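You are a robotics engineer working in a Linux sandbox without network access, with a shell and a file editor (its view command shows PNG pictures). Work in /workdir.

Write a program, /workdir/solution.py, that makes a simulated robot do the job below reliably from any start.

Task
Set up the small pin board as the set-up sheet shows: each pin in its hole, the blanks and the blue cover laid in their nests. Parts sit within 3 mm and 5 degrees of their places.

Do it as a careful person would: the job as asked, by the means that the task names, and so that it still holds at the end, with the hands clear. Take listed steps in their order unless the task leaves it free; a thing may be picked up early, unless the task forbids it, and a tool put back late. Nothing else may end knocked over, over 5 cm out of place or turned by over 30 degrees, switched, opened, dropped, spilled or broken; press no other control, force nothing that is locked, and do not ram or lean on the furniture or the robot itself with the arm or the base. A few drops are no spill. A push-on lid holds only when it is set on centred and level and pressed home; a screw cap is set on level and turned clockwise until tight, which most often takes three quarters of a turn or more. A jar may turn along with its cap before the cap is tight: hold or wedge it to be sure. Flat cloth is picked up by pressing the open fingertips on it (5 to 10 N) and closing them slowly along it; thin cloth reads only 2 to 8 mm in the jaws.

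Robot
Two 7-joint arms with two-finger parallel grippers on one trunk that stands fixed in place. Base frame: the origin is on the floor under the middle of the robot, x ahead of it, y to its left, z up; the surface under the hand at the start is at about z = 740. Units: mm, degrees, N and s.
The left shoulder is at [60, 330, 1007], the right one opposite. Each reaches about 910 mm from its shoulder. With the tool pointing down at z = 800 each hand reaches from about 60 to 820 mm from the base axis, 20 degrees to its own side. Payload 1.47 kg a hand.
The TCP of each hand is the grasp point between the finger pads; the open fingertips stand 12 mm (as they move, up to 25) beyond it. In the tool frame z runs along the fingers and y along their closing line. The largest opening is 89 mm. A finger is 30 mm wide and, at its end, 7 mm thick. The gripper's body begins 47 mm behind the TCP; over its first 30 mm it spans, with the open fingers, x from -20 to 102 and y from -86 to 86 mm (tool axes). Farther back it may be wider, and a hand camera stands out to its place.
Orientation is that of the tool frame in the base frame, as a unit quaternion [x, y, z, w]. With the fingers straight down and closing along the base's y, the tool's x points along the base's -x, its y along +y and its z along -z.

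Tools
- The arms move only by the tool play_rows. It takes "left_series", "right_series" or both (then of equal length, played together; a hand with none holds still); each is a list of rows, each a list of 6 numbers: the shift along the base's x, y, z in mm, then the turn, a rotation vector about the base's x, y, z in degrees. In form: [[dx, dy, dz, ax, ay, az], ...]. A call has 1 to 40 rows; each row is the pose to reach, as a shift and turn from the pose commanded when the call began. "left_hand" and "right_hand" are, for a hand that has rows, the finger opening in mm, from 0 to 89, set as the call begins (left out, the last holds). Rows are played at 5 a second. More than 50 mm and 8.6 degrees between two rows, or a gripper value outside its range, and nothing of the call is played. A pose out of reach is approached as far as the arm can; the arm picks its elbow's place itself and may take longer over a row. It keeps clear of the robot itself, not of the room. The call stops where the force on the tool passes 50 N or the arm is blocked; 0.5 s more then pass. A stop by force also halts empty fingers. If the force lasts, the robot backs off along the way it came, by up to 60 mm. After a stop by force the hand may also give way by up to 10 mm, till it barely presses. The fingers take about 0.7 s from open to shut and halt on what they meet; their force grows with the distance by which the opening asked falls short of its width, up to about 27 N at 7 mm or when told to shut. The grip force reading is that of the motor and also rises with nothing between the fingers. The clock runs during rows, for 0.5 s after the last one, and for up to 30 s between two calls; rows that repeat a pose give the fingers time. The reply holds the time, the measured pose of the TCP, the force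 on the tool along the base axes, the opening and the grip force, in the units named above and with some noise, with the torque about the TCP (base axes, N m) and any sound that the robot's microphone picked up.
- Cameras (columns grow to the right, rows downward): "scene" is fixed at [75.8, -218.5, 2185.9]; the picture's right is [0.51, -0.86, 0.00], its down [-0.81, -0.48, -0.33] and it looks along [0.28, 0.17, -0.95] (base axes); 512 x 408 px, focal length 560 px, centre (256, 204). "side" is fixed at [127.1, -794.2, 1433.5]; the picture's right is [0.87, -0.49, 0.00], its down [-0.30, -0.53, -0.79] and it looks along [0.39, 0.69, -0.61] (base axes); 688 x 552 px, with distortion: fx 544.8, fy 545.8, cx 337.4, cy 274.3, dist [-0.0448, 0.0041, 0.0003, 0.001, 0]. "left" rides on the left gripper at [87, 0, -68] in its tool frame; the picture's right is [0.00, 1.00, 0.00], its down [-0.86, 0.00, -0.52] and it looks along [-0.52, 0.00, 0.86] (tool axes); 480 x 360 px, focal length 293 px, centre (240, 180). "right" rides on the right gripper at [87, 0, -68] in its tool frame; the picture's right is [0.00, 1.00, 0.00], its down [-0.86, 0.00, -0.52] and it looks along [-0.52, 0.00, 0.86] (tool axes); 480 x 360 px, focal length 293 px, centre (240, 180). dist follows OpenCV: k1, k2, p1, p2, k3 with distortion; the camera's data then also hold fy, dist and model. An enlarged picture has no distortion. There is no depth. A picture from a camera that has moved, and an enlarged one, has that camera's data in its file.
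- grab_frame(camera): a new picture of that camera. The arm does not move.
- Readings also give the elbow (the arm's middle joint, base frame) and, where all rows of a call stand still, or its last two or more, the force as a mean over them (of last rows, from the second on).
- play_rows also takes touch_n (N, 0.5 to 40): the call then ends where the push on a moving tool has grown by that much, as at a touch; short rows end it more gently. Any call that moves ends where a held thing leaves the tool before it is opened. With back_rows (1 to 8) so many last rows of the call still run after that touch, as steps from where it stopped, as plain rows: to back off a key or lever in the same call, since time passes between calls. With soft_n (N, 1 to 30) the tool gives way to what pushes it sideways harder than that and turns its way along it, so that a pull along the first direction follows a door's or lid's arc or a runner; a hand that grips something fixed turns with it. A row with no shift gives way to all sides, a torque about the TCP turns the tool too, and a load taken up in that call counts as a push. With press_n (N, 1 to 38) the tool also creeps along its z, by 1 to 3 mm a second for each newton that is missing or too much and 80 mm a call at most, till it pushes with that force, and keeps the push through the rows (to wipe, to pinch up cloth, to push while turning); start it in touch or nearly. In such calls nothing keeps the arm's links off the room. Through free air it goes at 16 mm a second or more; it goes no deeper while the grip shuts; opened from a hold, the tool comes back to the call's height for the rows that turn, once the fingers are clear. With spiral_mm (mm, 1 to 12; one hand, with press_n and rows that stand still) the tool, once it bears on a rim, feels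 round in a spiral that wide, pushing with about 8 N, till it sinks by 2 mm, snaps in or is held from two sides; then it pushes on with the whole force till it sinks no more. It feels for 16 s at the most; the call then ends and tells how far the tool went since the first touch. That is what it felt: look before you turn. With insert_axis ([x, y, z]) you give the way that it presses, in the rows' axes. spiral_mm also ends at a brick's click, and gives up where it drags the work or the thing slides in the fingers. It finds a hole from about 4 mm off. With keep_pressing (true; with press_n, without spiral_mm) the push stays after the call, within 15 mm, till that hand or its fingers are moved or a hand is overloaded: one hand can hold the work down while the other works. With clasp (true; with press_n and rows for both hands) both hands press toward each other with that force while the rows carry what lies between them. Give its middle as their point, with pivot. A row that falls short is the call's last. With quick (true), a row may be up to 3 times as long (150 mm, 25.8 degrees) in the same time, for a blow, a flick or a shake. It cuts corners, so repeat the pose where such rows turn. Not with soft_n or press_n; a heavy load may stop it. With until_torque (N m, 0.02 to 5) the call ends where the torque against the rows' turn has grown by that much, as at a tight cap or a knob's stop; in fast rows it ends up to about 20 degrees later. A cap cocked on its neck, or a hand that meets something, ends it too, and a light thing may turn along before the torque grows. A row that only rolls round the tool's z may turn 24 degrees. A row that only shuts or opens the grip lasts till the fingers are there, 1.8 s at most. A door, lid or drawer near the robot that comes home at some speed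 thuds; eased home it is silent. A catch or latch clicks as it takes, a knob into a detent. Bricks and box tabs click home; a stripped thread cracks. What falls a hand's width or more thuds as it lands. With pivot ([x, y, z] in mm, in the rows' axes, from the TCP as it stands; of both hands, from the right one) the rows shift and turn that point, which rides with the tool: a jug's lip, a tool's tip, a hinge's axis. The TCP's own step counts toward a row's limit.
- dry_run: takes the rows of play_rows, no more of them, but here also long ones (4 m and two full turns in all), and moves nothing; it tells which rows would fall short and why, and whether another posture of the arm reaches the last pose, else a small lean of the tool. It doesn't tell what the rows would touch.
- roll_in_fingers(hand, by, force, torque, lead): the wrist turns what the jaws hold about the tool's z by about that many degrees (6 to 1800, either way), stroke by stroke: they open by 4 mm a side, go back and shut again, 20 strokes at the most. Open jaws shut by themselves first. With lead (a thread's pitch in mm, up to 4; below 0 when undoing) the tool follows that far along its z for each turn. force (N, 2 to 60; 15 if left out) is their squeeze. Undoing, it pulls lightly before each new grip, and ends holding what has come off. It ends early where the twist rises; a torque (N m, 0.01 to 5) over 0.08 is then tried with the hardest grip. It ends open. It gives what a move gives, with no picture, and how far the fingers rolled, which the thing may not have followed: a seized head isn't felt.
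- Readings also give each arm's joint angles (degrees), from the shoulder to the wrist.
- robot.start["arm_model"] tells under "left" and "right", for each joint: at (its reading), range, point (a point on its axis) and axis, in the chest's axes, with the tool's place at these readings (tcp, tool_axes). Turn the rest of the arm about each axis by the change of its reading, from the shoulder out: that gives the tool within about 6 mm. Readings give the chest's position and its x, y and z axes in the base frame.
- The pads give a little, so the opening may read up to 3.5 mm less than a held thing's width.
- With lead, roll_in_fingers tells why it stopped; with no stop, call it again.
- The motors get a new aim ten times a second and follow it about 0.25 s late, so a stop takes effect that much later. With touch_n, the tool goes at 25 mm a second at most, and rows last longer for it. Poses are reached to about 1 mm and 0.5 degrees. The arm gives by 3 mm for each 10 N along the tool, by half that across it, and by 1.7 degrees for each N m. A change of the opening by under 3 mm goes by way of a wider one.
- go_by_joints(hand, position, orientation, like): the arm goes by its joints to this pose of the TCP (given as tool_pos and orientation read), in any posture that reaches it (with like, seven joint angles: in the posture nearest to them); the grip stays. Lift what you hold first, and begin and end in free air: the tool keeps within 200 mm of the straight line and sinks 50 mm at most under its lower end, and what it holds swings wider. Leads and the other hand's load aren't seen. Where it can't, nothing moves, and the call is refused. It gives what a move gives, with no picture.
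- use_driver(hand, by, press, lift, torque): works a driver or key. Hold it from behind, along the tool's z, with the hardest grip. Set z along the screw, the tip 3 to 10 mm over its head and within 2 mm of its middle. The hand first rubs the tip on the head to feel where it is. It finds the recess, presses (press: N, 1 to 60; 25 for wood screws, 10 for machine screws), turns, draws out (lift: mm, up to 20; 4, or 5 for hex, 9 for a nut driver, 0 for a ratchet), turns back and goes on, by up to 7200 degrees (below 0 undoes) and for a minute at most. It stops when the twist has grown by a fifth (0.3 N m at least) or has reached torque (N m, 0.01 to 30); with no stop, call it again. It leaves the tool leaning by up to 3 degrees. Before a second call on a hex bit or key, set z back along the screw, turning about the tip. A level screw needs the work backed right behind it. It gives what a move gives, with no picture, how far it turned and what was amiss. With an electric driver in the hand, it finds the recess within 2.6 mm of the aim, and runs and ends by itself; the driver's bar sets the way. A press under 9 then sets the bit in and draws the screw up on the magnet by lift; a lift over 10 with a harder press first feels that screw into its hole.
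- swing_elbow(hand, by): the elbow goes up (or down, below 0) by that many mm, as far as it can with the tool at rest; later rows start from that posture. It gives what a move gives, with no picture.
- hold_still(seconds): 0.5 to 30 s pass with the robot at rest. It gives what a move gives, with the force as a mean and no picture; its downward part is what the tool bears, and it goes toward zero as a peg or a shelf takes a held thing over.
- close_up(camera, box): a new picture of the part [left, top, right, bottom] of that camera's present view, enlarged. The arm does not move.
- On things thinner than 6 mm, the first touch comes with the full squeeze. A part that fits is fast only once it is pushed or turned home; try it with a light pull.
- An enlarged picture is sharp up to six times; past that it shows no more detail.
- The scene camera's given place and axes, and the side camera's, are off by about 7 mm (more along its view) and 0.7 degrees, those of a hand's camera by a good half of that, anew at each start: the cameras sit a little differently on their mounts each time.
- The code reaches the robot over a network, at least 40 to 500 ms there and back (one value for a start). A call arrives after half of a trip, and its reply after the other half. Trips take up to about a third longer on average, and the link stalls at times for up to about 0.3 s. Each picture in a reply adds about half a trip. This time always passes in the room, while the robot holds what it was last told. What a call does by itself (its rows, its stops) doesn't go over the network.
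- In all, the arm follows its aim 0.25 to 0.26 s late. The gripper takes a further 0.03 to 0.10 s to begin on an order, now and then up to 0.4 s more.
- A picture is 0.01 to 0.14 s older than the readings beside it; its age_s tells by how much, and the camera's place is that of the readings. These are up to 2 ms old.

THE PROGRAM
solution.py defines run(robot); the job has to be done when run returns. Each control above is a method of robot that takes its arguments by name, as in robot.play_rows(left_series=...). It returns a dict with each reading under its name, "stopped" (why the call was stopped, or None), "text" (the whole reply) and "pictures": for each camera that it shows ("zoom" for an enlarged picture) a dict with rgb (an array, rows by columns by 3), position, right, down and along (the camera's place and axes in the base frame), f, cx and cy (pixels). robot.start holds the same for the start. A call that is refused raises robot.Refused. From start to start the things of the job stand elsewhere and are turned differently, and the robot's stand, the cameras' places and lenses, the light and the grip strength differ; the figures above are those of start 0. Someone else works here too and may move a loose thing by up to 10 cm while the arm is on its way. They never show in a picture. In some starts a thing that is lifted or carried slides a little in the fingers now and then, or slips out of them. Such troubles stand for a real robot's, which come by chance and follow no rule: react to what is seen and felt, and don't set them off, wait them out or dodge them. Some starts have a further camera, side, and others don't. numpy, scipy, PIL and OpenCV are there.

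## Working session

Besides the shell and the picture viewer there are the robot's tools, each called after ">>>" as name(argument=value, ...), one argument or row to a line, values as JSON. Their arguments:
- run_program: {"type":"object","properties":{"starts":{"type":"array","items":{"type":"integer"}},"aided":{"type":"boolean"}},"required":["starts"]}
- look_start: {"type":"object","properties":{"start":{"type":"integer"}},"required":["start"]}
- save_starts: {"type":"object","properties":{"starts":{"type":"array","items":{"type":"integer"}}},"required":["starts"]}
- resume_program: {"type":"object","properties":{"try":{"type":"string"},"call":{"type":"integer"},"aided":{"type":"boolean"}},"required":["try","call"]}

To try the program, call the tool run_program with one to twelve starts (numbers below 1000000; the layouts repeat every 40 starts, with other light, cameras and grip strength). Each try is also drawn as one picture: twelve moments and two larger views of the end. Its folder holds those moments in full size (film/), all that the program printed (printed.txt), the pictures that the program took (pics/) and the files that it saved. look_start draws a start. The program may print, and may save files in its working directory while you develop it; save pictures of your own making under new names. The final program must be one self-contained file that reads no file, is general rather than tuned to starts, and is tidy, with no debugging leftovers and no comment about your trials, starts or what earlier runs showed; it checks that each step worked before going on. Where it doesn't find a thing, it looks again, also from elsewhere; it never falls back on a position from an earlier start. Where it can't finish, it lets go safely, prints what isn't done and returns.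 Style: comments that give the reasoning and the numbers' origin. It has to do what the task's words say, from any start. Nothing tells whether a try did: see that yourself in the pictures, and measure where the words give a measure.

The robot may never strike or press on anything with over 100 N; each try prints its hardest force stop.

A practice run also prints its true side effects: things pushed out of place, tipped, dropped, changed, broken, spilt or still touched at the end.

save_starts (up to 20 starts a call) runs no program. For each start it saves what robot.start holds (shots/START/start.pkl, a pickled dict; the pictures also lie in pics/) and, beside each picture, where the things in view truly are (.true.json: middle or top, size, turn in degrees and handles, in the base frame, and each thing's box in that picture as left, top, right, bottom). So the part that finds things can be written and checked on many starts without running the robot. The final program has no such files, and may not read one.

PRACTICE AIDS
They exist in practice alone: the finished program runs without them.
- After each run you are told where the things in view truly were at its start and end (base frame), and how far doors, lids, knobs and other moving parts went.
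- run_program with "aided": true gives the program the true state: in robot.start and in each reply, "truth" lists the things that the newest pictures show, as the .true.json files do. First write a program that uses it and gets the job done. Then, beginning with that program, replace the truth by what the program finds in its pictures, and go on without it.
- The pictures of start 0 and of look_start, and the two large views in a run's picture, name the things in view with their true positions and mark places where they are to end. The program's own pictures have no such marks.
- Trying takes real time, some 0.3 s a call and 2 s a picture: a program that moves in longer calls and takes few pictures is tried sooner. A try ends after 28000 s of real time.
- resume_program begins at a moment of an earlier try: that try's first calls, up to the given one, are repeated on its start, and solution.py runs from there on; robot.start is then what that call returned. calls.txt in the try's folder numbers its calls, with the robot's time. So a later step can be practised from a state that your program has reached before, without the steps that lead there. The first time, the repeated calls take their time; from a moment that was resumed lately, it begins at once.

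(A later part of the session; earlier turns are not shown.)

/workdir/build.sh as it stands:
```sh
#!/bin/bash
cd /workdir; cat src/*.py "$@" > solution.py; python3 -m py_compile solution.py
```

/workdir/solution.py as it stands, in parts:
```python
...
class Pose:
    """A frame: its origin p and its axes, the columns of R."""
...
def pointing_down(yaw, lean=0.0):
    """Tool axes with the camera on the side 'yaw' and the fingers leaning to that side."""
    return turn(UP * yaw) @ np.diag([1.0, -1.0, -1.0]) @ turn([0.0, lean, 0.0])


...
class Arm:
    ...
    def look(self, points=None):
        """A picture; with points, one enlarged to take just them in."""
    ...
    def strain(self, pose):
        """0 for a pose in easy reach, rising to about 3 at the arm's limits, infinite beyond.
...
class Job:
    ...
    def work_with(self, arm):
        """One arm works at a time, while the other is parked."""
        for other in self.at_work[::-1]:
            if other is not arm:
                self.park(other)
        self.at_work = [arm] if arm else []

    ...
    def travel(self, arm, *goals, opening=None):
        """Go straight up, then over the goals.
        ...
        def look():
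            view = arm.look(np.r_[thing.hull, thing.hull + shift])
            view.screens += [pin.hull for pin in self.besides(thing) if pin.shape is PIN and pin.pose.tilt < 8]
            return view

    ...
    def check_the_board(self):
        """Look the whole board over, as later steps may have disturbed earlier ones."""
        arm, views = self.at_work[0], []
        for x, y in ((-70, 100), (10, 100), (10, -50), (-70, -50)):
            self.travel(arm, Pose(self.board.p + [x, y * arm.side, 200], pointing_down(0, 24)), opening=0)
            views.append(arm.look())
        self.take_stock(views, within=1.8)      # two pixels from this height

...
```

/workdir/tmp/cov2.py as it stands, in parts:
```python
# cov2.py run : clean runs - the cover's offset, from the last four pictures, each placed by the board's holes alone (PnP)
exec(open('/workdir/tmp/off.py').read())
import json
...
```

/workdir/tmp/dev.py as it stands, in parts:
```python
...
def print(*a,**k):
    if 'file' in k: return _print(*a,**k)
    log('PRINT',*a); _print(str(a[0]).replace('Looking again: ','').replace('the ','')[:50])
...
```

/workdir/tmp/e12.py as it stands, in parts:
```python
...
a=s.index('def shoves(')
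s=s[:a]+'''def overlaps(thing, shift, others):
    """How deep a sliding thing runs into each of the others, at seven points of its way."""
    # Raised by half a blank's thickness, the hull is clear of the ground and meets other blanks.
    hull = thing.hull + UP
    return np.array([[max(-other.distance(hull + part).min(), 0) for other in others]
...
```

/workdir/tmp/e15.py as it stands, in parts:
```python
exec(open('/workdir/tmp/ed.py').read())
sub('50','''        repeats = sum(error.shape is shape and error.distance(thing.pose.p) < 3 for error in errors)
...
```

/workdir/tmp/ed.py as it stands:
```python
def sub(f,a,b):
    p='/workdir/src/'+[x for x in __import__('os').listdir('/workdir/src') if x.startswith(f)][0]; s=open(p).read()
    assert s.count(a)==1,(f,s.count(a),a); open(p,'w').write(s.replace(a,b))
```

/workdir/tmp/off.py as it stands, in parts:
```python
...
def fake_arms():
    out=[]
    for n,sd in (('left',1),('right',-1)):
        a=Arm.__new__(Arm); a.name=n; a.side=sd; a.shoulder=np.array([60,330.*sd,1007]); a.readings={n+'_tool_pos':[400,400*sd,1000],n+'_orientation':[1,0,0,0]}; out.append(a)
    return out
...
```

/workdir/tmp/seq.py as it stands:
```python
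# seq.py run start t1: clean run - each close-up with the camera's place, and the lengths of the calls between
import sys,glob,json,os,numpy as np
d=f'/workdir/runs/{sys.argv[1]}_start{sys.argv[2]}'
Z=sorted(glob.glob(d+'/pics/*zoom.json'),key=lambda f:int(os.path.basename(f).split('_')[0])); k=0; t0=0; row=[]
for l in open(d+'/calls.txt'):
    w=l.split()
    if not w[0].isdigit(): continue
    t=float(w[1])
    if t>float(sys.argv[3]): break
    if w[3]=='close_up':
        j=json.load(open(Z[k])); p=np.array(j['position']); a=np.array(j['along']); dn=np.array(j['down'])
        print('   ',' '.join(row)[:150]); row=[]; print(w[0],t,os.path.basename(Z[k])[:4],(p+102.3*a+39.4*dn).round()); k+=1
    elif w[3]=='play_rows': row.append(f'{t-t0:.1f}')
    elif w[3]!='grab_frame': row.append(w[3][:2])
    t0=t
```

>>> run_program(
  starts=[236,237,238,239,243,248,249,255,257,260,264,266],
)

```text
start 236: the program ran to its end; ended at 1674 s after 876 calls; force stops 0; side effects: none; picture: runs/036_start236/film.png
truly, at the start (base frame, mm): nest pin middle [658.0, 28.0, 771.0], turned -14.0 degrees; nest pin middle [417.0, -1.0, 748.0], turned 73.0 degrees; nest pin middle [398.0, -98.0, 771.0], turned 10.0 degrees; nest pin middle [576.0, 238.0, 771.0], turned -149.0 degrees; nest pin middle [438.0, 315.0, 771.0], turned -162.0 degrees; nest pin middle [501.0, 331.0, 771.0], turned -96.0 degrees; nest pin middle [521.0, 242.0, 771.0], turned -66.0 degrees; nest pin middle [482.0, 246.0, 748.0], turned -2.0 degrees; nest pin middle [479.0, -40.0, 778.0], turned -130.0 degrees; nest pin middle [370.0, 181.0, 771.0], turned 14.0 degrees; nest pin middle [585.0, 32.0, 771.0], turned -152.0 degrees; strip blank middle [471.0, -550.0, 761.0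], turned -71.0 degrees; strip blank middle [622.0, -499.0, 761.0], turned -71.0 degrees; notched blank middle [547.0, -525.0, 761.0], turned -71.0 degrees; notched blank middle [698.0, -473.0, 761.0], turned -71.0 degrees; pierced blank middle [697.0, 165.0, 761.0], turned -92.0 degrees
truly, at the end (base frame, mm): nest pin middle [543.0, -72.0, 778.0], turned -37.0 degrees; nest pin middle [511.0, -328.0, 778.0], turned -94.0 degrees; nest pin middle [639.0, -232.0, 778.0], turned 25.0 degrees; nest pin middle [671.0, -72.0, 778.0], turned 166.0 degrees; nest pin middle [671.0, -136.0, 778.0], turned 71.0 degrees; nest pin middle [639.0, -40.0, 778.0], turned -102.0 degrees; nest pin middle [511.0, -39.0, 778.0], turned -79.0 degrees; nest pin middle [671.0, -328.0, 778.0], turned 170.0 degrees; nest pin middle [671.0, -264.0, 778.0], turned -148.0 degrees; nest pin middle [511.0, -232.0, 778.0], turned 8.0 degrees; nest pin middle [543.0, -136.0, 778.0], turned -156.0 degrees; strip blank middle [639.0, -108.0, 763.0], turned -90.0 degrees; strip blank middle [639.0, -108.0, 761.0], turned -91.0 degrees; notched blank middle [639.0, -293.0, 763.0], turned -90.0 degrees; notched blank middle [639.0, -293.0, 761.0], turned -90.0 degrees; pierced blank middle [512.0, -281.0, 761.0], turned -90.0 degrees
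Looking again: the pin slipped out of the fingers
Looking again: the pin is not where it was
Looking again: the notched blank does not sit right in the fingers
Looking again: the left arm fell short
Looking again: the left arm fell short
Looking again: the left arm fell short
The board is set up.

start 237: the program ran to its end; ended at 1049 s after 498 calls; force stops 0; side effects: none; picture: runs/036_start237/film.png
truly, at the start (base frame, mm): nest pin middle [350.0, 354.0, 771.0], turned 67.0 degrees; nest pin middle [246.0, -30.0, 771.0], turned 114.0 degrees; nest pin middle [304.0, 327.0, 771.0], turned -174.0 degrees; nest pin middle [265.0, -84.0, 771.0], turned -159.0 degrees; nest pin middle [509.0, 334.0, 771.0], turned 53.0 degrees; nest pin middle [272.0, 37.0, 771.0], turned -15.0 degrees; nest pin middle [428.0, 185.0, 766.0], turned -87.0 degrees; nest pin middle [217.0, 54.0, 771.0], turned -68.0 degrees; nest pin middle [438.0, 71.0, 771.0], turned 174.0 degrees; nest pin middle [425.0, 338.0, 771.0], turned -158.0 degrees; nest pin middle [451.0, 232.0, 771.0], turned 6.0 degrees; strip blank middle [291.0, -472.0, 761.0], turned -104.0 degrees; strip blank middle [447.0, -510.0, 761.0], turned -104.0 degrees; notched blank middle [369.0, -491.0, 761.0], turned -104.0 degrees; notched blank middle [524.0, -529.0, 761.0], turned -104.0 degrees; pierced blank middle [532.0, 220.0, 761.0], turned -84.0 degrees
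truly, at the end (base frame, mm): nest pin middle [361.0, 11.0, 778.0], turned 33.0 degrees; nest pin middle [521.0, -214.0, 778.0], turned 114.0 degrees; nest pin middle [393.0, -22.0, 778.0], turned 156.0 degrees; nest pin middle [489.0, -182.0, 778.0], turned -154.0 degrees; nest pin middle [521.0, -22.0, 778.0], turned 44.0 degrees; nest pin middle [361.0, -182.0, 778.0], turned -21.0 degrees; nest pin middle [489.0, 10.0, 778.0], turned 10.0 degrees; nest pin middle [521.0, -278.0, 778.0], turned -68.0 degrees; nest pin middle [361.0, -278.0, 778.0], turned 167.0 degrees; nest pin middle [521.0, -86.0, 778.0], turned -158.0 degrees; nest pin middle [393.0, -86.0, 778.0], turned 1.0 degrees; strip blank middle [489.0, -58.0, 763.0], turned -90.0 degrees; strip blank middle [489.0, -59.0, 761.0], turned -90.0 degrees; notched blank middle [489.0, -242.0, 761.0], turned -90.0 degrees; notched blank middle [489.0, -242.0, 763.0], turned -90.0 degrees; pierced blank middle [361.0, -230.0, 761.0], turned -90.0 degrees
The board is set up.

start 238: the program ran to its end; ended at 875 s after 533 calls; force stops 0; side effects: none; picture: runs/036_start238/film.png
truly, at the start (base frame, mm): nest pin middle [568.0, 252.0, 771.0], turned 153.0 degrees; nest pin middle [642.0, 222.0, 771.0], turned -139.0 degrees; nest pin middle [298.0, -69.0, 771.0], turned -162.0 degrees; nest pin middle [513.0, 59.0, 771.0], turned 43.0 degrees; nest pin middle [497.0, 297.0, 771.0], turned -169.0 degrees; nest pin middle [302.0, -173.0, 771.0], turned -122.0 degrees; nest pin middle [277.0, 120.0, 771.0], turned 167.0 degrees; nest pin middle [339.0, -2.0, 771.0], turned 145.0 degrees; nest pin middle [424.0, 351.0, 771.0], turned 30.0 degrees; nest pin middle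 [333.0, 326.0, 771.0], turned 83.0 degrees; nest pin middle [614.0, 28.0, 771.0], turned 135.0 degrees; strip blank middle [338.0, -420.0, 761.0], turned -102.0 degrees; strip blank middle [494.0, -454.0, 761.0], turned -102.0 degrees; notched blank middle [416.0, -437.0, 761.0], turned -102.0 degrees; notched blank middle [572.0, -472.0, 761.0], turned -102.0 degrees; pierced blank middle [585.0, 131.0, 761.0], turned -87.0 degrees
truly, at the end (base frame, mm): nest pin middle [571.0, -22.0, 778.0], turned 147.0 degrees; nest pin middle [539.0, 10.0, 778.0], turned -133.0 degrees; nest pin middle [571.0, -214.0, 778.0], turned -161.0 degrees; nest pin middle [411.0, -278.0, 778.0], turned 44.0 degrees; nest pin middle [411.0, 10.0, 778.0], turned 169.0 degrees; nest pin middle [539.0, -182.0, 778.0], turned -128.0 degrees; nest pin middle [411.0, -182.0, 778.0], turned 162.0 degrees; nest pin middle [571.0, -278.0, 778.0], turned 152.0 degrees; nest pin middle [571.0, -86.0, 778.0], turned 24.0 degrees; nest pin middle [443.0, -22.0, 778.0], turned 61.0 degrees; nest pin middle [443.0, -86.0, 778.0], turned 129.0 degrees; strip blank middle [539.0, -59.0, 763.0], turned -90.0 degrees; strip blank middle [538.0, -59.0, 761.0], turned -90.0 degrees; notched blank middle [538.0, -242.0, 761.0], turned -90.0 degrees; notched blank middle [538.0, -243.0, 763.0], turned -90.0 degrees; pierced blank middle [410.0, -231.0, 761.0], turned -90.0 degrees
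The board is set up.

start 239: the program ran to its end; ended at 1027 s after 517 calls; force stops 0; side effects: none; picture: runs/036_start239/film.png
truly, at the start (base frame, mm): nest pin middle [420.0, 40.0, 771.0], turned -134.0 degrees; nest pin middle [377.0, 194.0, 771.0], turned -5.0 degrees; nest pin middle [577.0, 104.0, 771.0], turned -152.0 degrees; nest pin middle [370.0, -184.0, 771.0], turned -111.0 degrees; nest pin middle [626.0, 231.0, 771.0], turned -133.0 degrees; nest pin middle [411.0, -143.0, 771.0], turned -9.0 degrees; nest pin middle [631.0, 192.0, 771.0], turned -36.0 degrees; nest pin middle [418.0, -67.0, 771.0], turned -148.0 degrees; nest pin middle [627.0, 143.0, 771.0], turned 136.0 degrees; nest pin middle [580.0, 216.0, 771.0], turned 154.0 degrees; nest pin middle [712.0, 26.0, 771.0], turned 26.0 degrees; strip blank middle [478.0, -460.0, 761.0], turned -98.0 degrees; strip blank middle [636.0, -481.0, 761.0], turned -98.0 degrees; notched blank middle [557.0, -470.0, 761.0], turned -98.0 degrees; notched blank middle [715.0, -492.0, 761.0], turned -98.0 degrees; pierced blank middle [690.0, 137.0, 761.0], turned -95.0 degrees
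truly, at the end (base frame, mm): nest pin middle [511.0, -182.0, 778.0], turned -141.0 degrees; nest pin middle [511.0, -278.0, 778.0], turned -5.0 degrees; nest pin middle [543.0, -86.0, 778.0], turned -153.0 degrees; nest pin middle [639.0, -182.0, 778.0], turned -106.0 degrees; nest pin middle [639.0, 10.0, 778.0], turned -127.0 degrees; nest pin middle [671.0, -214.0, 778.0], turned -4.0 degrees; nest pin middle [671.0, -22.0, 778.0], turned 10.0 degrees; nest pin middle [671.0, -278.0, 778.0], turned -154.0 degrees; nest pin middle [543.0, -22.0, 778.0], turned 144.0 degrees; nest pin middle [671.0, -86.0, 778.0], turned 173.0 degrees; nest pin middle [511.0, 11.0, 778.0], turned 34.0 degrees; strip blank middle [639.0, -58.0, 763.0], turned -90.0 degrees; strip blank middle [639.0, -59.0, 761.0], turned -90.0 degrees; notched blank middle [639.0, -243.0, 761.0], turned -90.0 degrees; notched blank middle [639.0, -242.0, 763.0], turned -90.0 degrees; pierced blank middle [511.0, -230.0, 761.0], turned -90.0 degrees
The board is set up.

start 243: the program ran to its end; ended at 974 s after 560 calls; force stops 0; side effects: none; picture: runs/036_start243/film.png
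truly, at the start (base frame, mm): nest pin middle [235.0, 87.0, 771.0], turned 101.0 degrees; nest pin middle [213.0, 38.0, 771.0], turned 2.0 degrees; nest pin middle [224.0, 189.0, 771.0], turned 134.0 degrees; nest pin middle [282.0, 456.0, 771.0], turned -117.0 degrees; nest pin middle [220.0, 305.0, 771.0], turned -54.0 degrees; nest pin middle [514.0, 231.0, 771.0], turned -48.0 degrees; nest pin middle [337.0, 494.0, 771.0], turned 14.0 degrees; nest pin middle [584.0, 110.0, 771.0], turned 155.0 degrees; nest pin middle [222.0, 448.0, 771.0], turned 97.0 degrees; nest pin middle [447.0, 220.0, 771.0], turned -111.0 degrees; nest pin middle [423.0, 265.0, 771.0], turned 12.0 degrees; strip blank middle [282.0, -348.0, 761.0], turned -84.0 degrees; strip blank middle [441.0, -330.0, 761.0], turned -84.0 degrees; notched blank middle [362.0, -339.0, 761.0], turned -84.0 degrees; notched blank middle [521.0, -322.0, 761.0], turned -84.0 degrees; pierced blank middle [564.0, 357.0, 761.0], turned -94.0 degrees
truly, at the end (base frame, mm): nest pin middle [521.0, -64.0, 778.0], turned 103.0 degrees; nest pin middle [489.0, -32.0, 778.0], turned -5.0 degrees; nest pin middle [521.0, -128.0, 778.0], turned 134.0 degrees; nest pin middle [521.0, 128.0, 778.0], turned -123.0 degrees; nest pin middle [361.0, -32.0, 778.0], turned -47.0 degrees; nest pin middle [361.0, 161.0, 778.0], turned -59.0 degrees; nest pin middle [489.0, 160.0, 778.0], turned 8.0 degrees; nest pin middle [393.0, 64.0, 778.0], turned 140.0 degrees; nest pin middle [521.0, 64.0, 778.0], turned 92.0 degrees; nest pin middle [361.0, -128.0, 778.0], turned -141.0 degrees; nest pin middle [393.0, 128.0, 778.0], turned -23.0 degrees; strip blank middle [489.0, 91.0, 763.0], turned -90.0 degrees;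 strip blank middle [489.0, 92.0, 761.0], turned 89.0 degrees; notched blank middle [489.0, -92.0, 763.0], turned -90.0 degrees; notched blank middle [488.0, -93.0, 761.0], turned -90.0 degrees; pierced blank middle [362.0, -80.0, 761.0], turned 90.0 degrees
The board is set up.

start 248: the program ran to its end; ended at 1086 s after 564 calls; force stops 0; side effects: none; picture: runs/036_start248/film.png
truly, at the start (base frame, mm): nest pin middle [266.0, -90.0, 771.0], turned 141.0 degrees; nest pin middle [312.0, 26.0, 771.0], turned 3.0 degrees; nest pin middle [437.0, 428.0, 771.0], turned -130.0 degrees; nest pin middle [637.0, -42.0, 771.0], turned 45.0 degrees; nest pin middle [270.0, 298.0, 771.0], turned 111.0 degrees; nest pin middle [353.0, 377.0, 771.0], turned -1.0 degrees; nest pin middle [544.0, 337.0, 771.0], turned -45.0 degrees; nest pin middle [496.0, 117.0, 771.0], turned -177.0 degrees; nest pin middle [483.0, 301.0, 771.0], turned 109.0 degrees; nest pin middle [615.0, 60.0, 771.0], turned 143.0 degrees; nest pin middle [315.0, 69.0, 771.0], turned -88.0 degrees; strip blank middle [374.0, -383.0, 761.0], turned -104.0 degrees; strip blank middle [529.0, -422.0, 761.0], turned -104.0 degrees; notched blank middle [452.0, -403.0, 761.0], turned -104.0 degrees; notched blank middle [607.0, -442.0, 761.0], turned -104.0 degrees; pierced blank middle [575.0, 244.0, 761.0], turned -80.0 degrees
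truly, at the end (base frame, mm): nest pin middle [539.0, -132.0, 778.0], turned 96.0 degrees; nest pin middle [571.0, -164.0, 778.0], turned 27.0 degrees; nest pin middle [539.0, 60.0, 778.0], turned -147.0 degrees; nest pin middle [411.0, -228.0, 778.0], turned 45.0 degrees; nest pin middle [443.0, -36.0, 778.0], turned 98.0 degrees; nest pin middle [571.0, -36.0, 778.0], turned -2.0 degrees; nest pin middle [571.0, 28.0, 778.0], turned -52.0 degrees; nest pin middle [411.0, -132.0, 778.0], turned 176.0 degrees; nest pin middle [411.0, 61.0, 778.0], turned 87.0 degrees; nest pin middle [443.0, 28.0, 778.0], turned 107.0 degrees; nest pin middle [571.0, -228.0, 778.0], turned -97.0 degrees; strip blank middle [539.0, -8.0, 761.0], turned -90.0 degrees; strip blank middle [539.0, -8.0, 763.0], turned -90.0 degrees; notched blank middle [539.0, -193.0, 761.0], turned -90.0 degrees; notched blank middle [539.0, -192.0, 763.0], turned -90.0 degrees; pierced blank middle [412.0, -180.0, 761.0], turned -90.0 degrees
Looking again: the pin is not where it was
The board is set up.

start 249: the program ran to its end; ended at 1193 s after 692 calls; force stops 0; side effects: none; picture: runs/036_start249/film.png
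truly, at the start (base frame, mm): nest pin middle [220.0, -89.0, 771.0], turned -38.0 degrees; nest pin middle [268.0, 132.0, 771.0], turned 38.0 degrees; nest pin middle [583.0, 192.0, 771.0], turned 170.0 degrees; nest pin middle [224.0, 264.0, 748.0], turned -99.0 degrees; nest pin middle [225.0, 327.0, 771.0], turned -146.0 degrees; nest pin middle [361.0, 46.0, 778.0], turned 24.0 degrees; nest pin middle [543.0, 361.0, 771.0], turned -41.0 degrees; nest pin middle [259.0, -222.0, 771.0], turned 139.0 degrees; nest pin middle [402.0, 431.0, 771.0], turned 176.0 degrees; nest pin middle [486.0, 375.0, 771.0], turned 109.0 degrees; nest pin middle [433.0, 182.0, 748.0], turned 88.0 degrees; strip blank middle [247.0, -340.0, 761.0], turned -98.0 degrees; strip blank middle [405.0, -362.0, 761.0], turned -98.0 degrees; notched blank middle [326.0, -351.0, 761.0], turned -98.0 degrees; notched blank middle [485.0, -373.0, 761.0], turned -98.0 degrees; pierced blank middle [514.0, 258.0, 761.0], turned -87.0 degrees
truly, at the end (base frame, mm): nest pin middle [521.0, -114.0, 778.0], turned -32.0 degrees; nest pin middle [361.0, -82.0, 778.0], turned 32.0 degrees; nest pin middle [361.0, -178.0, 778.0], turned 162.0 degrees; nest pin middle [489.0, 110.0, 778.0], turned 100.0 degrees; nest pin middle [393.0, 14.0, 778.0], turned -141.0 degrees; nest pin middle [521.0, -178.0, 778.0], turned 17.0 degrees; nest pin middle [521.0, 14.0, 778.0], turned -46.0 degrees; nest pin middle [489.0, -82.0, 778.0], turned 129.0 degrees; nest pin middle [361.0, 111.0, 778.0], turned 157.0 degrees; nest pin middle [393.0, 78.0, 778.0], turned 72.0 degrees; nest pin middle [521.0, 78.0, 778.0], turned 125.0 degrees; strip blank middle [488.0, 42.0, 763.0], turned -90.0 degrees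; strip blank middle [489.0, 42.0, 761.0], turned -91.0 degrees; notched blank middle [489.0, -142.0, 763.0], turned -90.0 degrees; notched blank middle [489.0, -143.0, 761.0], turned -90.0 degrees; pierced blank middle [362.0, -130.0, 761.0], turned -90.0 degrees
Looking again: the pin slipped out of the fingers
Looking again: the pin slipped out of the fingers
Looking again: the blue cover slipped out of the fingers
The board is set up.

start 255: the program ran to its end; ended at 1198 s after 571 calls; force stops 0; side effects: none; picture: runs/036_start255/film.png
truly, at the start (base frame, mm): nest pin middle [293.0, 91.0, 771.0], turned -54.0 degrees; nest pin middle [417.0, 331.0, 771.0], turned 23.0 degrees; nest pin middle [286.0, 358.0, 771.0], turned -30.0 degrees; nest pin middle [276.0, 141.0, 771.0], turned -153.0 degrees; nest pin middle [476.0, 406.0, 771.0], turned 34.0 degrees; nest pin middle [278.0, 47.0, 771.0], turned -114.0 degrees; nest pin middle [537.0, 167.0, 771.0], turned 73.0 degrees; nest pin middle [280.0, 197.0, 771.0], turned 121.0 degrees; nest pin middle [326.0, -83.0, 771.0], turned 166.0 degrees; nest pin middle [538.0, 116.0, 771.0], turned 42.0 degrees; nest pin middle [336.0, 53.0, 771.0], turned 109.0 degrees; strip blank middle [386.0, -495.0, 761.0], turned -74.0 degrees; strip blank middle [540.0, -450.0, 761.0], turned -74.0 degrees; notched blank middle [463.0, -473.0, 761.0], turned -74.0 degrees; notched blank middle [616.0, -428.0, 761.0], turned -74.0 degrees; pierced blank middle [619.0, 224.0, 761.0], turned -105.0 degrees
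truly, at the end (base frame, mm): nest pin middle [411.0, -132.0, 778.0], turned -60.0 degrees; nest pin middle [571.0, 28.0, 778.0], turned 17.0 degrees; nest pin middle [571.0, -36.0, 778.0], turned 24.0 degrees; nest pin middle [411.0, -228.0, 778.0], turned -159.0 degrees; nest pin middle [539.0, 60.0, 778.0], turned 43.0 degrees; nest pin middle [571.0, -164.0, 778.0], turned -122.0 degrees; nest pin middle [411.0, 60.0, 778.0], turned 56.0 degrees; nest pin middle [443.0, -36.0, 778.0], turned 121.0 degrees; nest pin middle [539.0, -132.0, 778.0], turned 160.0 degrees; nest pin middle [443.0, 28.0, 778.0], turned 8.0 degrees; nest pin middle [571.0, -228.0, 778.0], turned 107.0 degrees; strip blank middle [539.0, -9.0, 763.0], turned 89.0 degrees; strip blank middle [539.0, -8.0, 761.0], turned 90.0 degrees; notched blank middle [539.0, -192.0, 763.0], turned -90.0 degrees; notched blank middle [538.0, -193.0, 761.0], turned -90.0 degrees; pierced blank middle [411.0, -180.0, 761.0], turned 90.0 degrees
The board is set up.

start 257: the program ran to its end; ended at 1083 s after 584 calls; force stops 0; side effects: none; picture: runs/036_start257/film.png
truly, at the start (base frame, mm): nest pin middle [616.0, 423.0, 771.0], turned 92.0 degrees; nest pin middle [689.0, 216.0, 771.0], turned -168.0 degrees; nest pin middle [337.0, 65.0, 771.0], turned 150.0 degrees; nest pin middle [350.0, 138.0, 771.0], turned 60.0 degrees; nest pin middle [443.0, 505.0, 771.0], turned -62.0 degrees; nest pin middle [418.0, 217.0, 763.0], turned 173.0 degrees; nest pin middle [359.0, 472.0, 771.0], turned 101.0 degrees; nest pin middle [353.0, 209.0, 771.0], turned -150.0 degrees; nest pin middle [604.0, 232.0, 771.0], turned 86.0 degrees; nest pin middle [602.0,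 462.0, 771.0], turned -46.0 degrees; nest pin middle [510.0, 353.0, 771.0], turned 149.0 degrees; strip blank middle [377.0, -271.0, 761.0], turned -115.0 degrees; strip blank middle [522.0, -340.0, 761.0], turned -115.0 degrees; notched blank middle [449.0, -305.0, 761.0], turned -115.0 degrees; notched blank middle [594.0, -374.0, 761.0], turned -115.0 degrees; pierced blank middle [630.0, 320.0, 761.0], turned -90.0 degrees
truly, at the end (base frame, mm): nest pin middle [621.0, 64.0, 778.0], turned 99.0 degrees; nest pin middle [493.0, 64.0, 778.0], turned -168.0 degrees; nest pin middle [589.0, -32.0, 778.0], turned 146.0 degrees; nest pin middle [621.0, -64.0, 778.0], turned 65.0 degrees; nest pin middle [461.0, 161.0, 778.0], turned -58.0 degrees; nest pin middle [589.0, 160.0, 778.0], turned -175.0 degrees; nest pin middle [493.0, 128.0, 778.0], turned 50.0 degrees; nest pin middle [621.0, -128.0, 778.0], turned -156.0 degrees; nest pin middle [461.0, -32.0, 778.0], turned 86.0 degrees; nest pin middle [621.0, 128.0, 778.0], turned -39.0 degrees; nest pin middle [461.0, -128.0, 778.0], turned 143.0 degrees; strip blank middle [588.0, 91.0, 761.0], turned -90.0 degrees; strip blank middle [589.0, 92.0, 763.0], turned -90.0 degrees; notched blank middle [589.0, -92.0, 761.0], turned -90.0 degrees; notched blank middle [589.0, -92.0, 763.0], turned -90.0 degrees; pierced blank middle [462.0, -79.0, 761.0], turned -90.0 degrees
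Looking again: the pin slipped out of the fingers
The board is set up.

start 260: the program ran to its end; ended at 907 s after 499 calls; force stops 0; side effects: none; picture: runs/036_start260/film.png
truly, at the start (base frame, mm): nest pin middle [586.0, 284.0, 771.0], turned -158.0 degrees; nest pin middle [380.0, 282.0, 748.0], turned -8.0 degrees; nest pin middle [311.0, -271.0, 771.0], turned -106.0 degrees; nest pin middle [652.0, -13.0, 771.0], turned 14.0 degrees; nest pin middle [494.0, 76.0, 771.0], turned 117.0 degrees; nest pin middle [363.0, 321.0, 771.0], turned -48.0 degrees; nest pin middle [404.0, 322.0, 771.0], turned -101.0 degrees; nest pin middle [278.0, -206.0, 771.0], turned -123.0 degrees; nest pin middle [288.0, -106.0, 771.0], turned 68.0 degrees; nest pin middle [653.0, 177.0, 771.0], turned 56.0 degrees; nest pin middle [289.0, -49.0, 771.0], turned 177.0 degrees; strip blank middle [358.0, -470.0, 761.0], turned -113.0 degrees; strip blank middle [506.0, -532.0, 761.0], turned -113.0 degrees; notched blank middle [432.0, -501.0, 761.0], turned -113.0 degrees; notched blank middle [580.0, -562.0, 761.0], turned -113.0 degrees; pierced blank middle [580.0, 170.0, 761.0], turned -90.0 degrees
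truly, at the end (base frame, mm): nest pin middle [571.0, -22.0, 778.0], turned -151.0 degrees; nest pin middle [539.0, 10.0, 778.0], turned -5.0 degrees; nest pin middle [571.0, -214.0, 778.0], turned -100.0 degrees; nest pin middle [443.0, -86.0, 778.0], turned 21.0 degrees; nest pin middle [411.0, -278.0, 778.0], turned 124.0 degrees; nest pin middle [443.0, -22.0, 778.0], turned -69.0 degrees; nest pin middle [411.0, 11.0, 778.0], turned -109.0 degrees; nest pin middle [539.0, -182.0, 778.0], turned -117.0 degrees; nest pin middle [571.0, -278.0, 778.0], turned 69.0 degrees; nest pin middle [571.0, -86.0, 778.0], turned 61.0 degrees; nest pin middle [411.0, -182.0, 778.0], turned 178.0 degrees; strip blank middle [538.0, -59.0, 761.0], turned -90.0 degrees; strip blank middle [539.0, -58.0, 763.0], turned -91.0 degrees; notched blank middle [539.0, -242.0, 761.0], turned -90.0 degrees; notched blank middle [538.0, -242.0, 763.0], turned -90.0 degrees; pierced blank middle [411.0, -229.0, 761.0], turned -90.0 degrees
The board is set up.

start 264: the program ran to its end; ended at 1267 s after 635 calls; force stops 0; side effects: none; picture: runs/036_start264/film.png
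truly, at the start (base frame, mm): nest pin middle [351.0, -31.0, 771.0], turned -28.0 degrees; nest pin middle [537.0, 260.0, 771.0], turned -86.0 degrees; nest pin middle [657.0, 25.0, 771.0], turned 67.0 degrees; nest pin middle [475.0, 336.0, 771.0], turned -60.0 degrees; nest pin middle [492.0, 250.0, 771.0], turned 3.0 degrees; nest pin middle [436.0, 22.0, 767.0], turned -7.0 degrees; nest pin middle [339.0, -304.0, 771.0], turned 3.0 degrees; nest pin middle [345.0, -194.0, 771.0], turned -70.0 degrees; nest pin middle [320.0, 149.0, 771.0], turned -132.0 degrees; nest pin middle [514.0, 22.0, 748.0], turned 24.0 degrees; nest pin middle [558.0, 42.0, 748.0], turned -91.0 degrees; strip blank middle [340.0, -460.0, 761.0], turned -93.0 degrees; strip blank middle [499.0, -470.0, 761.0], turned -93.0 degrees; notched blank middle [419.0, -465.0, 761.0], turned -93.0 degrees; notched blank middle [579.0, -474.0, 761.0], turned -93.0 degrees; pierced blank middle [646.0, 140.0, 761.0], turned -81.0 degrees
truly, at the end (base frame, mm): nest pin middle [621.0, -328.0, 778.0], turned -33.0 degrees; nest pin middle [621.0, -136.0, 778.0], turned -94.0 degrees; nest pin middle [493.0, -72.0, 778.0], turned 57.0 degrees; nest pin middle [621.0, -72.0, 778.0], turned -66.0 degrees; nest pin middle [461.0, -39.0, 778.0], turned -33.0 degrees; nest pin middle [589.0, -40.0, 778.0], turned -78.0 degrees; nest pin middle [589.0, -232.0, 778.0], turned 4.0 degrees; nest pin middle [621.0, -264.0, 778.0], turned -70.0 degrees; nest pin middle [493.0, -136.0, 778.0], turned -138.0 degrees; nest pin middle [461.0, -232.0, 778.0], turned -108.0 degrees; nest pin middle [461.0, -328.0, 778.0], turned -57.0 degrees; strip blank middle [588.0, -108.0, 763.0], turned -91.0 degrees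; strip blank middle [589.0, -108.0, 761.0], turned -90.0 degrees; notched blank middle [589.0, -293.0, 763.0], turned -90.0 degrees; notched blank middle [589.0, -293.0, 761.0], turned -90.0 degrees; pierced blank middle [462.0, -280.0, 761.0], turned -90.0 degrees
Looking again: the fingers missed the pin
The board is set up.

start 266: the program ran to its end; ended at 976 s after 576 calls; force stops 0; side effects: none; picture: runs/036_start266/film.png
truly, at the start (base frame, mm): nest pin middle [425.0, -40.0, 778.0], turned -118.0 degrees; nest pin middle [403.0, 24.0, 748.0], turned 4.0 degrees; nest pin middle [275.0, -184.0, 771.0], turned 0.0 degrees; nest pin middle [249.0, -99.0, 771.0], turned -129.0 degrees; nest pin middle [260.0, -40.0, 771.0], turned -18.0 degrees; nest pin middle [308.0, 260.0, 771.0], turned -48.0 degrees; nest pin middle [591.0, 166.0, 771.0], turned -56.0 degrees; nest pin middle [603.0, -61.0, 771.0], turned 1.0 degrees; nest pin middle [596.0, -8.0, 771.0], turned -145.0 degrees; nest pin middle [498.0, 261.0, 771.0], turned 175.0 degrees; nest pin middle [562.0, 238.0, 771.0], turned 83.0 degrees; strip blank middle [293.0, -513.0, 761.0], turned -103.0 degrees; strip blank middle [449.0, -548.0, 761.0], turned -103.0 degrees; notched blank middle [371.0, -530.0, 761.0], turned -103.0 degrees; notched blank middle [527.0, -566.0, 761.0], turned -103.0 degrees; pierced blank middle [526.0, 96.0, 761.0], turned -88.0 degrees
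truly, at the end (base frame, mm): nest pin middle [361.0, -232.0, 778.0], turned -112.0 degrees; nest pin middle [361.0, -328.0, 778.0], turned 153.0 degrees; nest pin middle [489.0, -232.0, 778.0], turned 7.0 degrees; nest pin middle [521.0, -264.0, 778.0], turned -135.0 degrees; nest pin middle [521.0, -328.0, 778.0], turned -18.0 degrees; nest pin middle [361.0, -40.0, 778.0], turned -49.0 degrees; nest pin middle [521.0, -136.0, 778.0], turned -63.0 degrees; nest pin middle [393.0, -136.0, 778.0], turned -6.0 degrees; nest pin middle [393.0, -72.0, 778.0], turned -139.0 degrees; nest pin middle [521.0, -72.0, 778.0], turned 176.0 degrees; nest pin middle [489.0, -40.0, 778.0], turned 90.0 degrees; strip blank middle [488.0, -108.0, 763.0], turned -90.0 degrees; strip blank middle [489.0, -108.0, 761.0], turned 89.0 degrees; notched blank middle [489.0, -293.0, 761.0], turned -90.0 degrees; notched blank middle [489.0, -292.0, 763.0], turned -90.0 degrees; pierced blank middle [362.0, -280.0, 761.0], turned -90.0 degrees
The board is set up.
```

```bash
cd /workdir; python3 tmp/cov2.py 036; python3 tmp/seq.py 036 236 1700 | tail -22; awk '$2>1290 && $2<1560{printf "%s:%s ", $2, substr($4,1,2)}' runs/036_start236/calls.txt | cut -c1-2200
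```

```text
236 [ 575. -200.] [0.2 0.6 0. ] 0.1 0.68
237 [ 425. -150.] [-0.6  0.6  0. ] -0.0 0.69
238 [ 475. -150.] [-0.8  0.6  0. ] 0.5 0.74
239 [ 575. -150.] [-0.3  0.6  0. ] -0.1 0.7
243 [425.   0.] [-0.1  0.5  0. ] 0.3 0.72
248 [ 475. -100.] [-0.9  0.4  0. ] -0.3 0.72
249 [425. -50.] [-0.4  0.3  0. ] -0.3 0.73
255 [ 475. -100.] [-0.1 -0.5  0. ] -0.2 0.67
257 [525.  -0.] [-0.5  0.4  0. ] 0.2 0.72
260 [ 475. -150.] [-1.1  0.3  0. ] -0.2 0.74
264 [ 525. -200.] [-0.1  0.5  0. ] 0.2 0.7
266 [ 425. -200.] [-0.3  0.2  0. ] -0.2 0.73
    dr 2.6
651 1282.9 707_ [ 547. -525.  844.]
    2.4 1.8 1.7 1.6 1.8 2.0 5.7
659 1300.2 715_ [ 634. -295.  850.]
    1.4 1.6 1.6
663 1305.1 719_ [ 636. -295.  792.]
    1.4 1.3 1.2 1.2 1.1 1.2 1.2 1.2 1.2 1.2 1.6 1.8 1.3 1.5
678 1323.8 735_ [ 639. -293.  846.]
    dr 3.9 go dr 5.4
684 1336.7 741_ [697. 168. 848.]
    2.7 1.8 1.7 1.6 1.8 2.0 8.5 1.2
693 1358.3 750_ [ 510. -277.  851.]
    1.5 1.2 8.4 2.0 1.8 1.2 1.8
701 1376.5 758_ [ 511. -279.  849.]
    dr 3.8
704 1383.5 761_ [597. 127. 845.]
    2.5 1.4 1.7 1.7 1.7 1.2 1.8 2.2 5.0
714 1403.0 772_ [ 508. -106.  855.]
    1.6 1.2 1.7 1.7
719 1409.5 777_ [ 508. -106.  791.]
    1.4 1.2 2.4 2.2 1.6 1.8 1.2 1.6
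728 1423.2 786_ [ 510. -100.  845.]
1290.4:pl 1292.2:pl 1294.2:pl 1299.9:pl 1300.2:cl 1301.6:pl 1303.2:pl 1304.8:pl 1305.1:cl 1306.5:pl 1307.8:pl 1309.0:pl 1310.2:pl 1311.3:pl 1312.5:pl 1313.7:pl 1314.9:pl 1316.1:pl 1317.3:pl 1318.9:pl 1320.7:pl 1322.0:pl 1323.5:pl 1323.8:cl 1325.6:dr 1329.5:pl 1330.6:go 1331.0:dr 1336.4:pl 1336.7:cl 1339.4:pl 1341.2:pl 1342.9:pl 1344.5:pl 1346.3:pl 1348.3:pl 1356.8:pl 1358.0:pl 1358.3:cl 1359.8:pl 1361.0:pl 1369.4:pl 1371.4:pl 1373.2:pl 1374.4:pl 1376.2:pl 1376.5:cl 1379.4:dr 1383.2:pl 1383.5:cl 1386.0:pl 1387.4:pl 1389.1:pl 1390.8:pl 1392.5:pl 1393.7:pl 1395.5:pl 1397.7:pl 1402.7:pl 1403.0:cl 1404.6:pl 1405.8:pl 1407.5:pl 1409.2:pl 1409.5:cl 1410.9:pl 1412.1:pl 1414.5:pl 1416.7:pl 1418.3:pl 1420.1:pl 1421.3:pl 1422.9:pl 1423.2:cl 1428.5:pl 1428.8:gr 1430.8:pl 1431.1:gr 1433.4:pl 1435.0:pl 1436.2:pl 1436.5:dr 1443.0:pl 1445.1:go 1448.5:pl 1448.8:gr 1451.2:pl 1451.5:gr 1453.9:pl 1454.2:gr 1456.5:pl 1456.8:gr 1459.2:pl 1459.5:gr 1461.8:pl 1462.1:gr 1464.5:pl 1464.8:gr 1467.1:pl 1467.4:gr 1467.9:dr 1470.9:pl 1472.1:go 1474.8:pl 1475.0:gr 1477.4:pl 1477.7:gr 1480.1:pl 1480.4:gr 1482.7:pl 1483.0:gr 1485.4:pl 1485.7:gr 1488.0:pl 1488.3:gr 1490.7:pl 1491.0:gr 1493.4:pl 1493.7:gr 1500.5:pl 1500.8:gr 1502.4:pl 1502.7:gr 1505.0:pl 1506.6:pl 1507.8:pl 1508.1:dr 1514.6:pl 1515.6:go 1518.2:pl 1518.5:gr 1520.8:pl 1521.2:gr 1523.5:pl 1523.8:gr 1526.2:pl 1526.5:gr 1528.8:pl 1529.1:gr 1531.5:pl 1531.8:gr 1534.2:pl 1534.5:gr 1536.8:pl 1537.1:gr 1537.6:dr 1539.4:pl 1540.7:go 1544.1:pl 1544.4:gr 1546.8:pl 1547.1:gr 1549.4:pl 1549.7:gr 1552.1:pl 1552.4:gr 1554.8:pl 1555.1:gr 1557.4:pl 1557.7:gr 
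```

View /workdir/runs/036_start236/film.png

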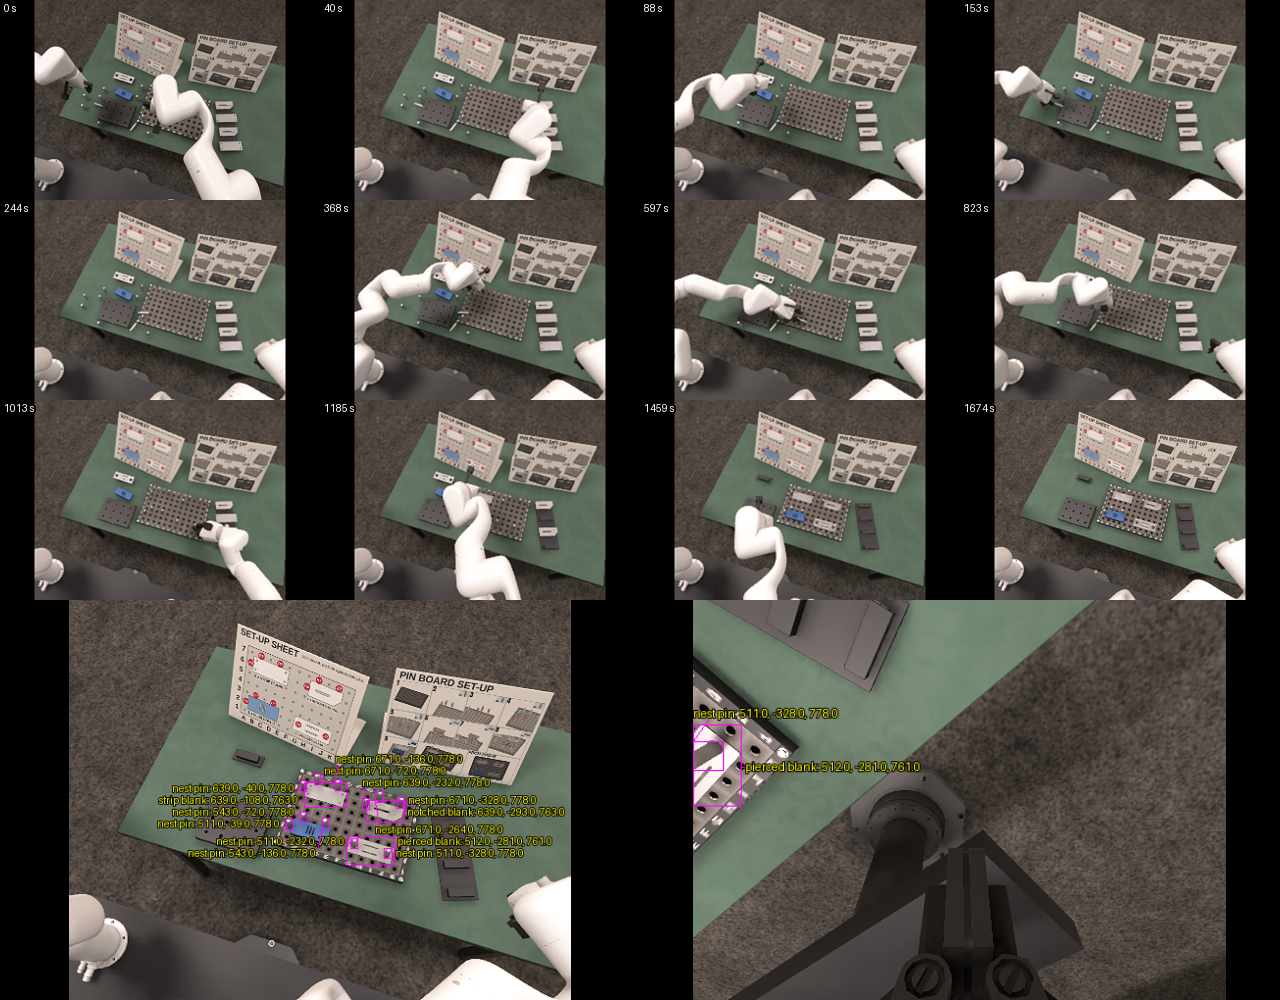

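```bash
cd /workdir && python3 - <<'E'
exec(open('tmp/ed.py').read())
sub('80','''        arm, views = self.at_work[0], []
        for x, y in ((-70, 100), (10, 100), (10, -50), (-70, -50)):
            self.travel(arm, Pose(self.board.p + [x, y * arm.side, 200], pointing_down(0, 24)), opening=0)
            views.append(arm.look())
''','''        stations = [Pose(self.board.p + [x, y, 200], pointing_down(0, 24))
                    for x, y in ((-70, 100), (10, 100), (10, -50), (-70, -50))]
        # The arm at work does it, unless the other reaches these places much more easily.
        arm = min(self.arms, key=lambda arm: max(map(arm.strain, stations)) + 2 * (arm not in self.at_work))
        self.work_with(arm)
        views = []
        for station in stations:
            self.travel(arm, station, opening=0)
            views.append(arm.look())
''')
exec(open('tmp/off.py').read())
A=fake_arms()
for bx in (425,475,525,575):
    print(bx,[[round(float(max(a.strain(Pose(np.array([bx+x,by+y,960.]),pointing_down(0,24))) for x,y in ((-70,100),(10,100),(10,-50),(-70,-50)))),1) for a in A] for by in (0,-50,-100,-150,-200)])
E
./build.sh; md5sum solution.py; awk 'length>120' solution.py | wc -l
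```

```text
425 [[0.0, 0.0], [0.0, 0.0], [0.0, 0.0], [0.0, 0.0], [0.2, 0.2]]
475 [[0.0, 0.0], [0.0, 0.0], [0.0, 0.0], [0.0, 0.0], [1.0, 0.0]]
525 [[0.0, 0.0], [0.0, 0.0], [0.0, 0.0], [0.4, 0.0], [2.5, 0.0]]
575 [[0.0, 0.0], [0.0, 0.0], [0.2, 0.0], [1.7, 0.0], [inf, 0.0]]
96047dd4fa51e05258371753d2639cd6  solution.py
0
```

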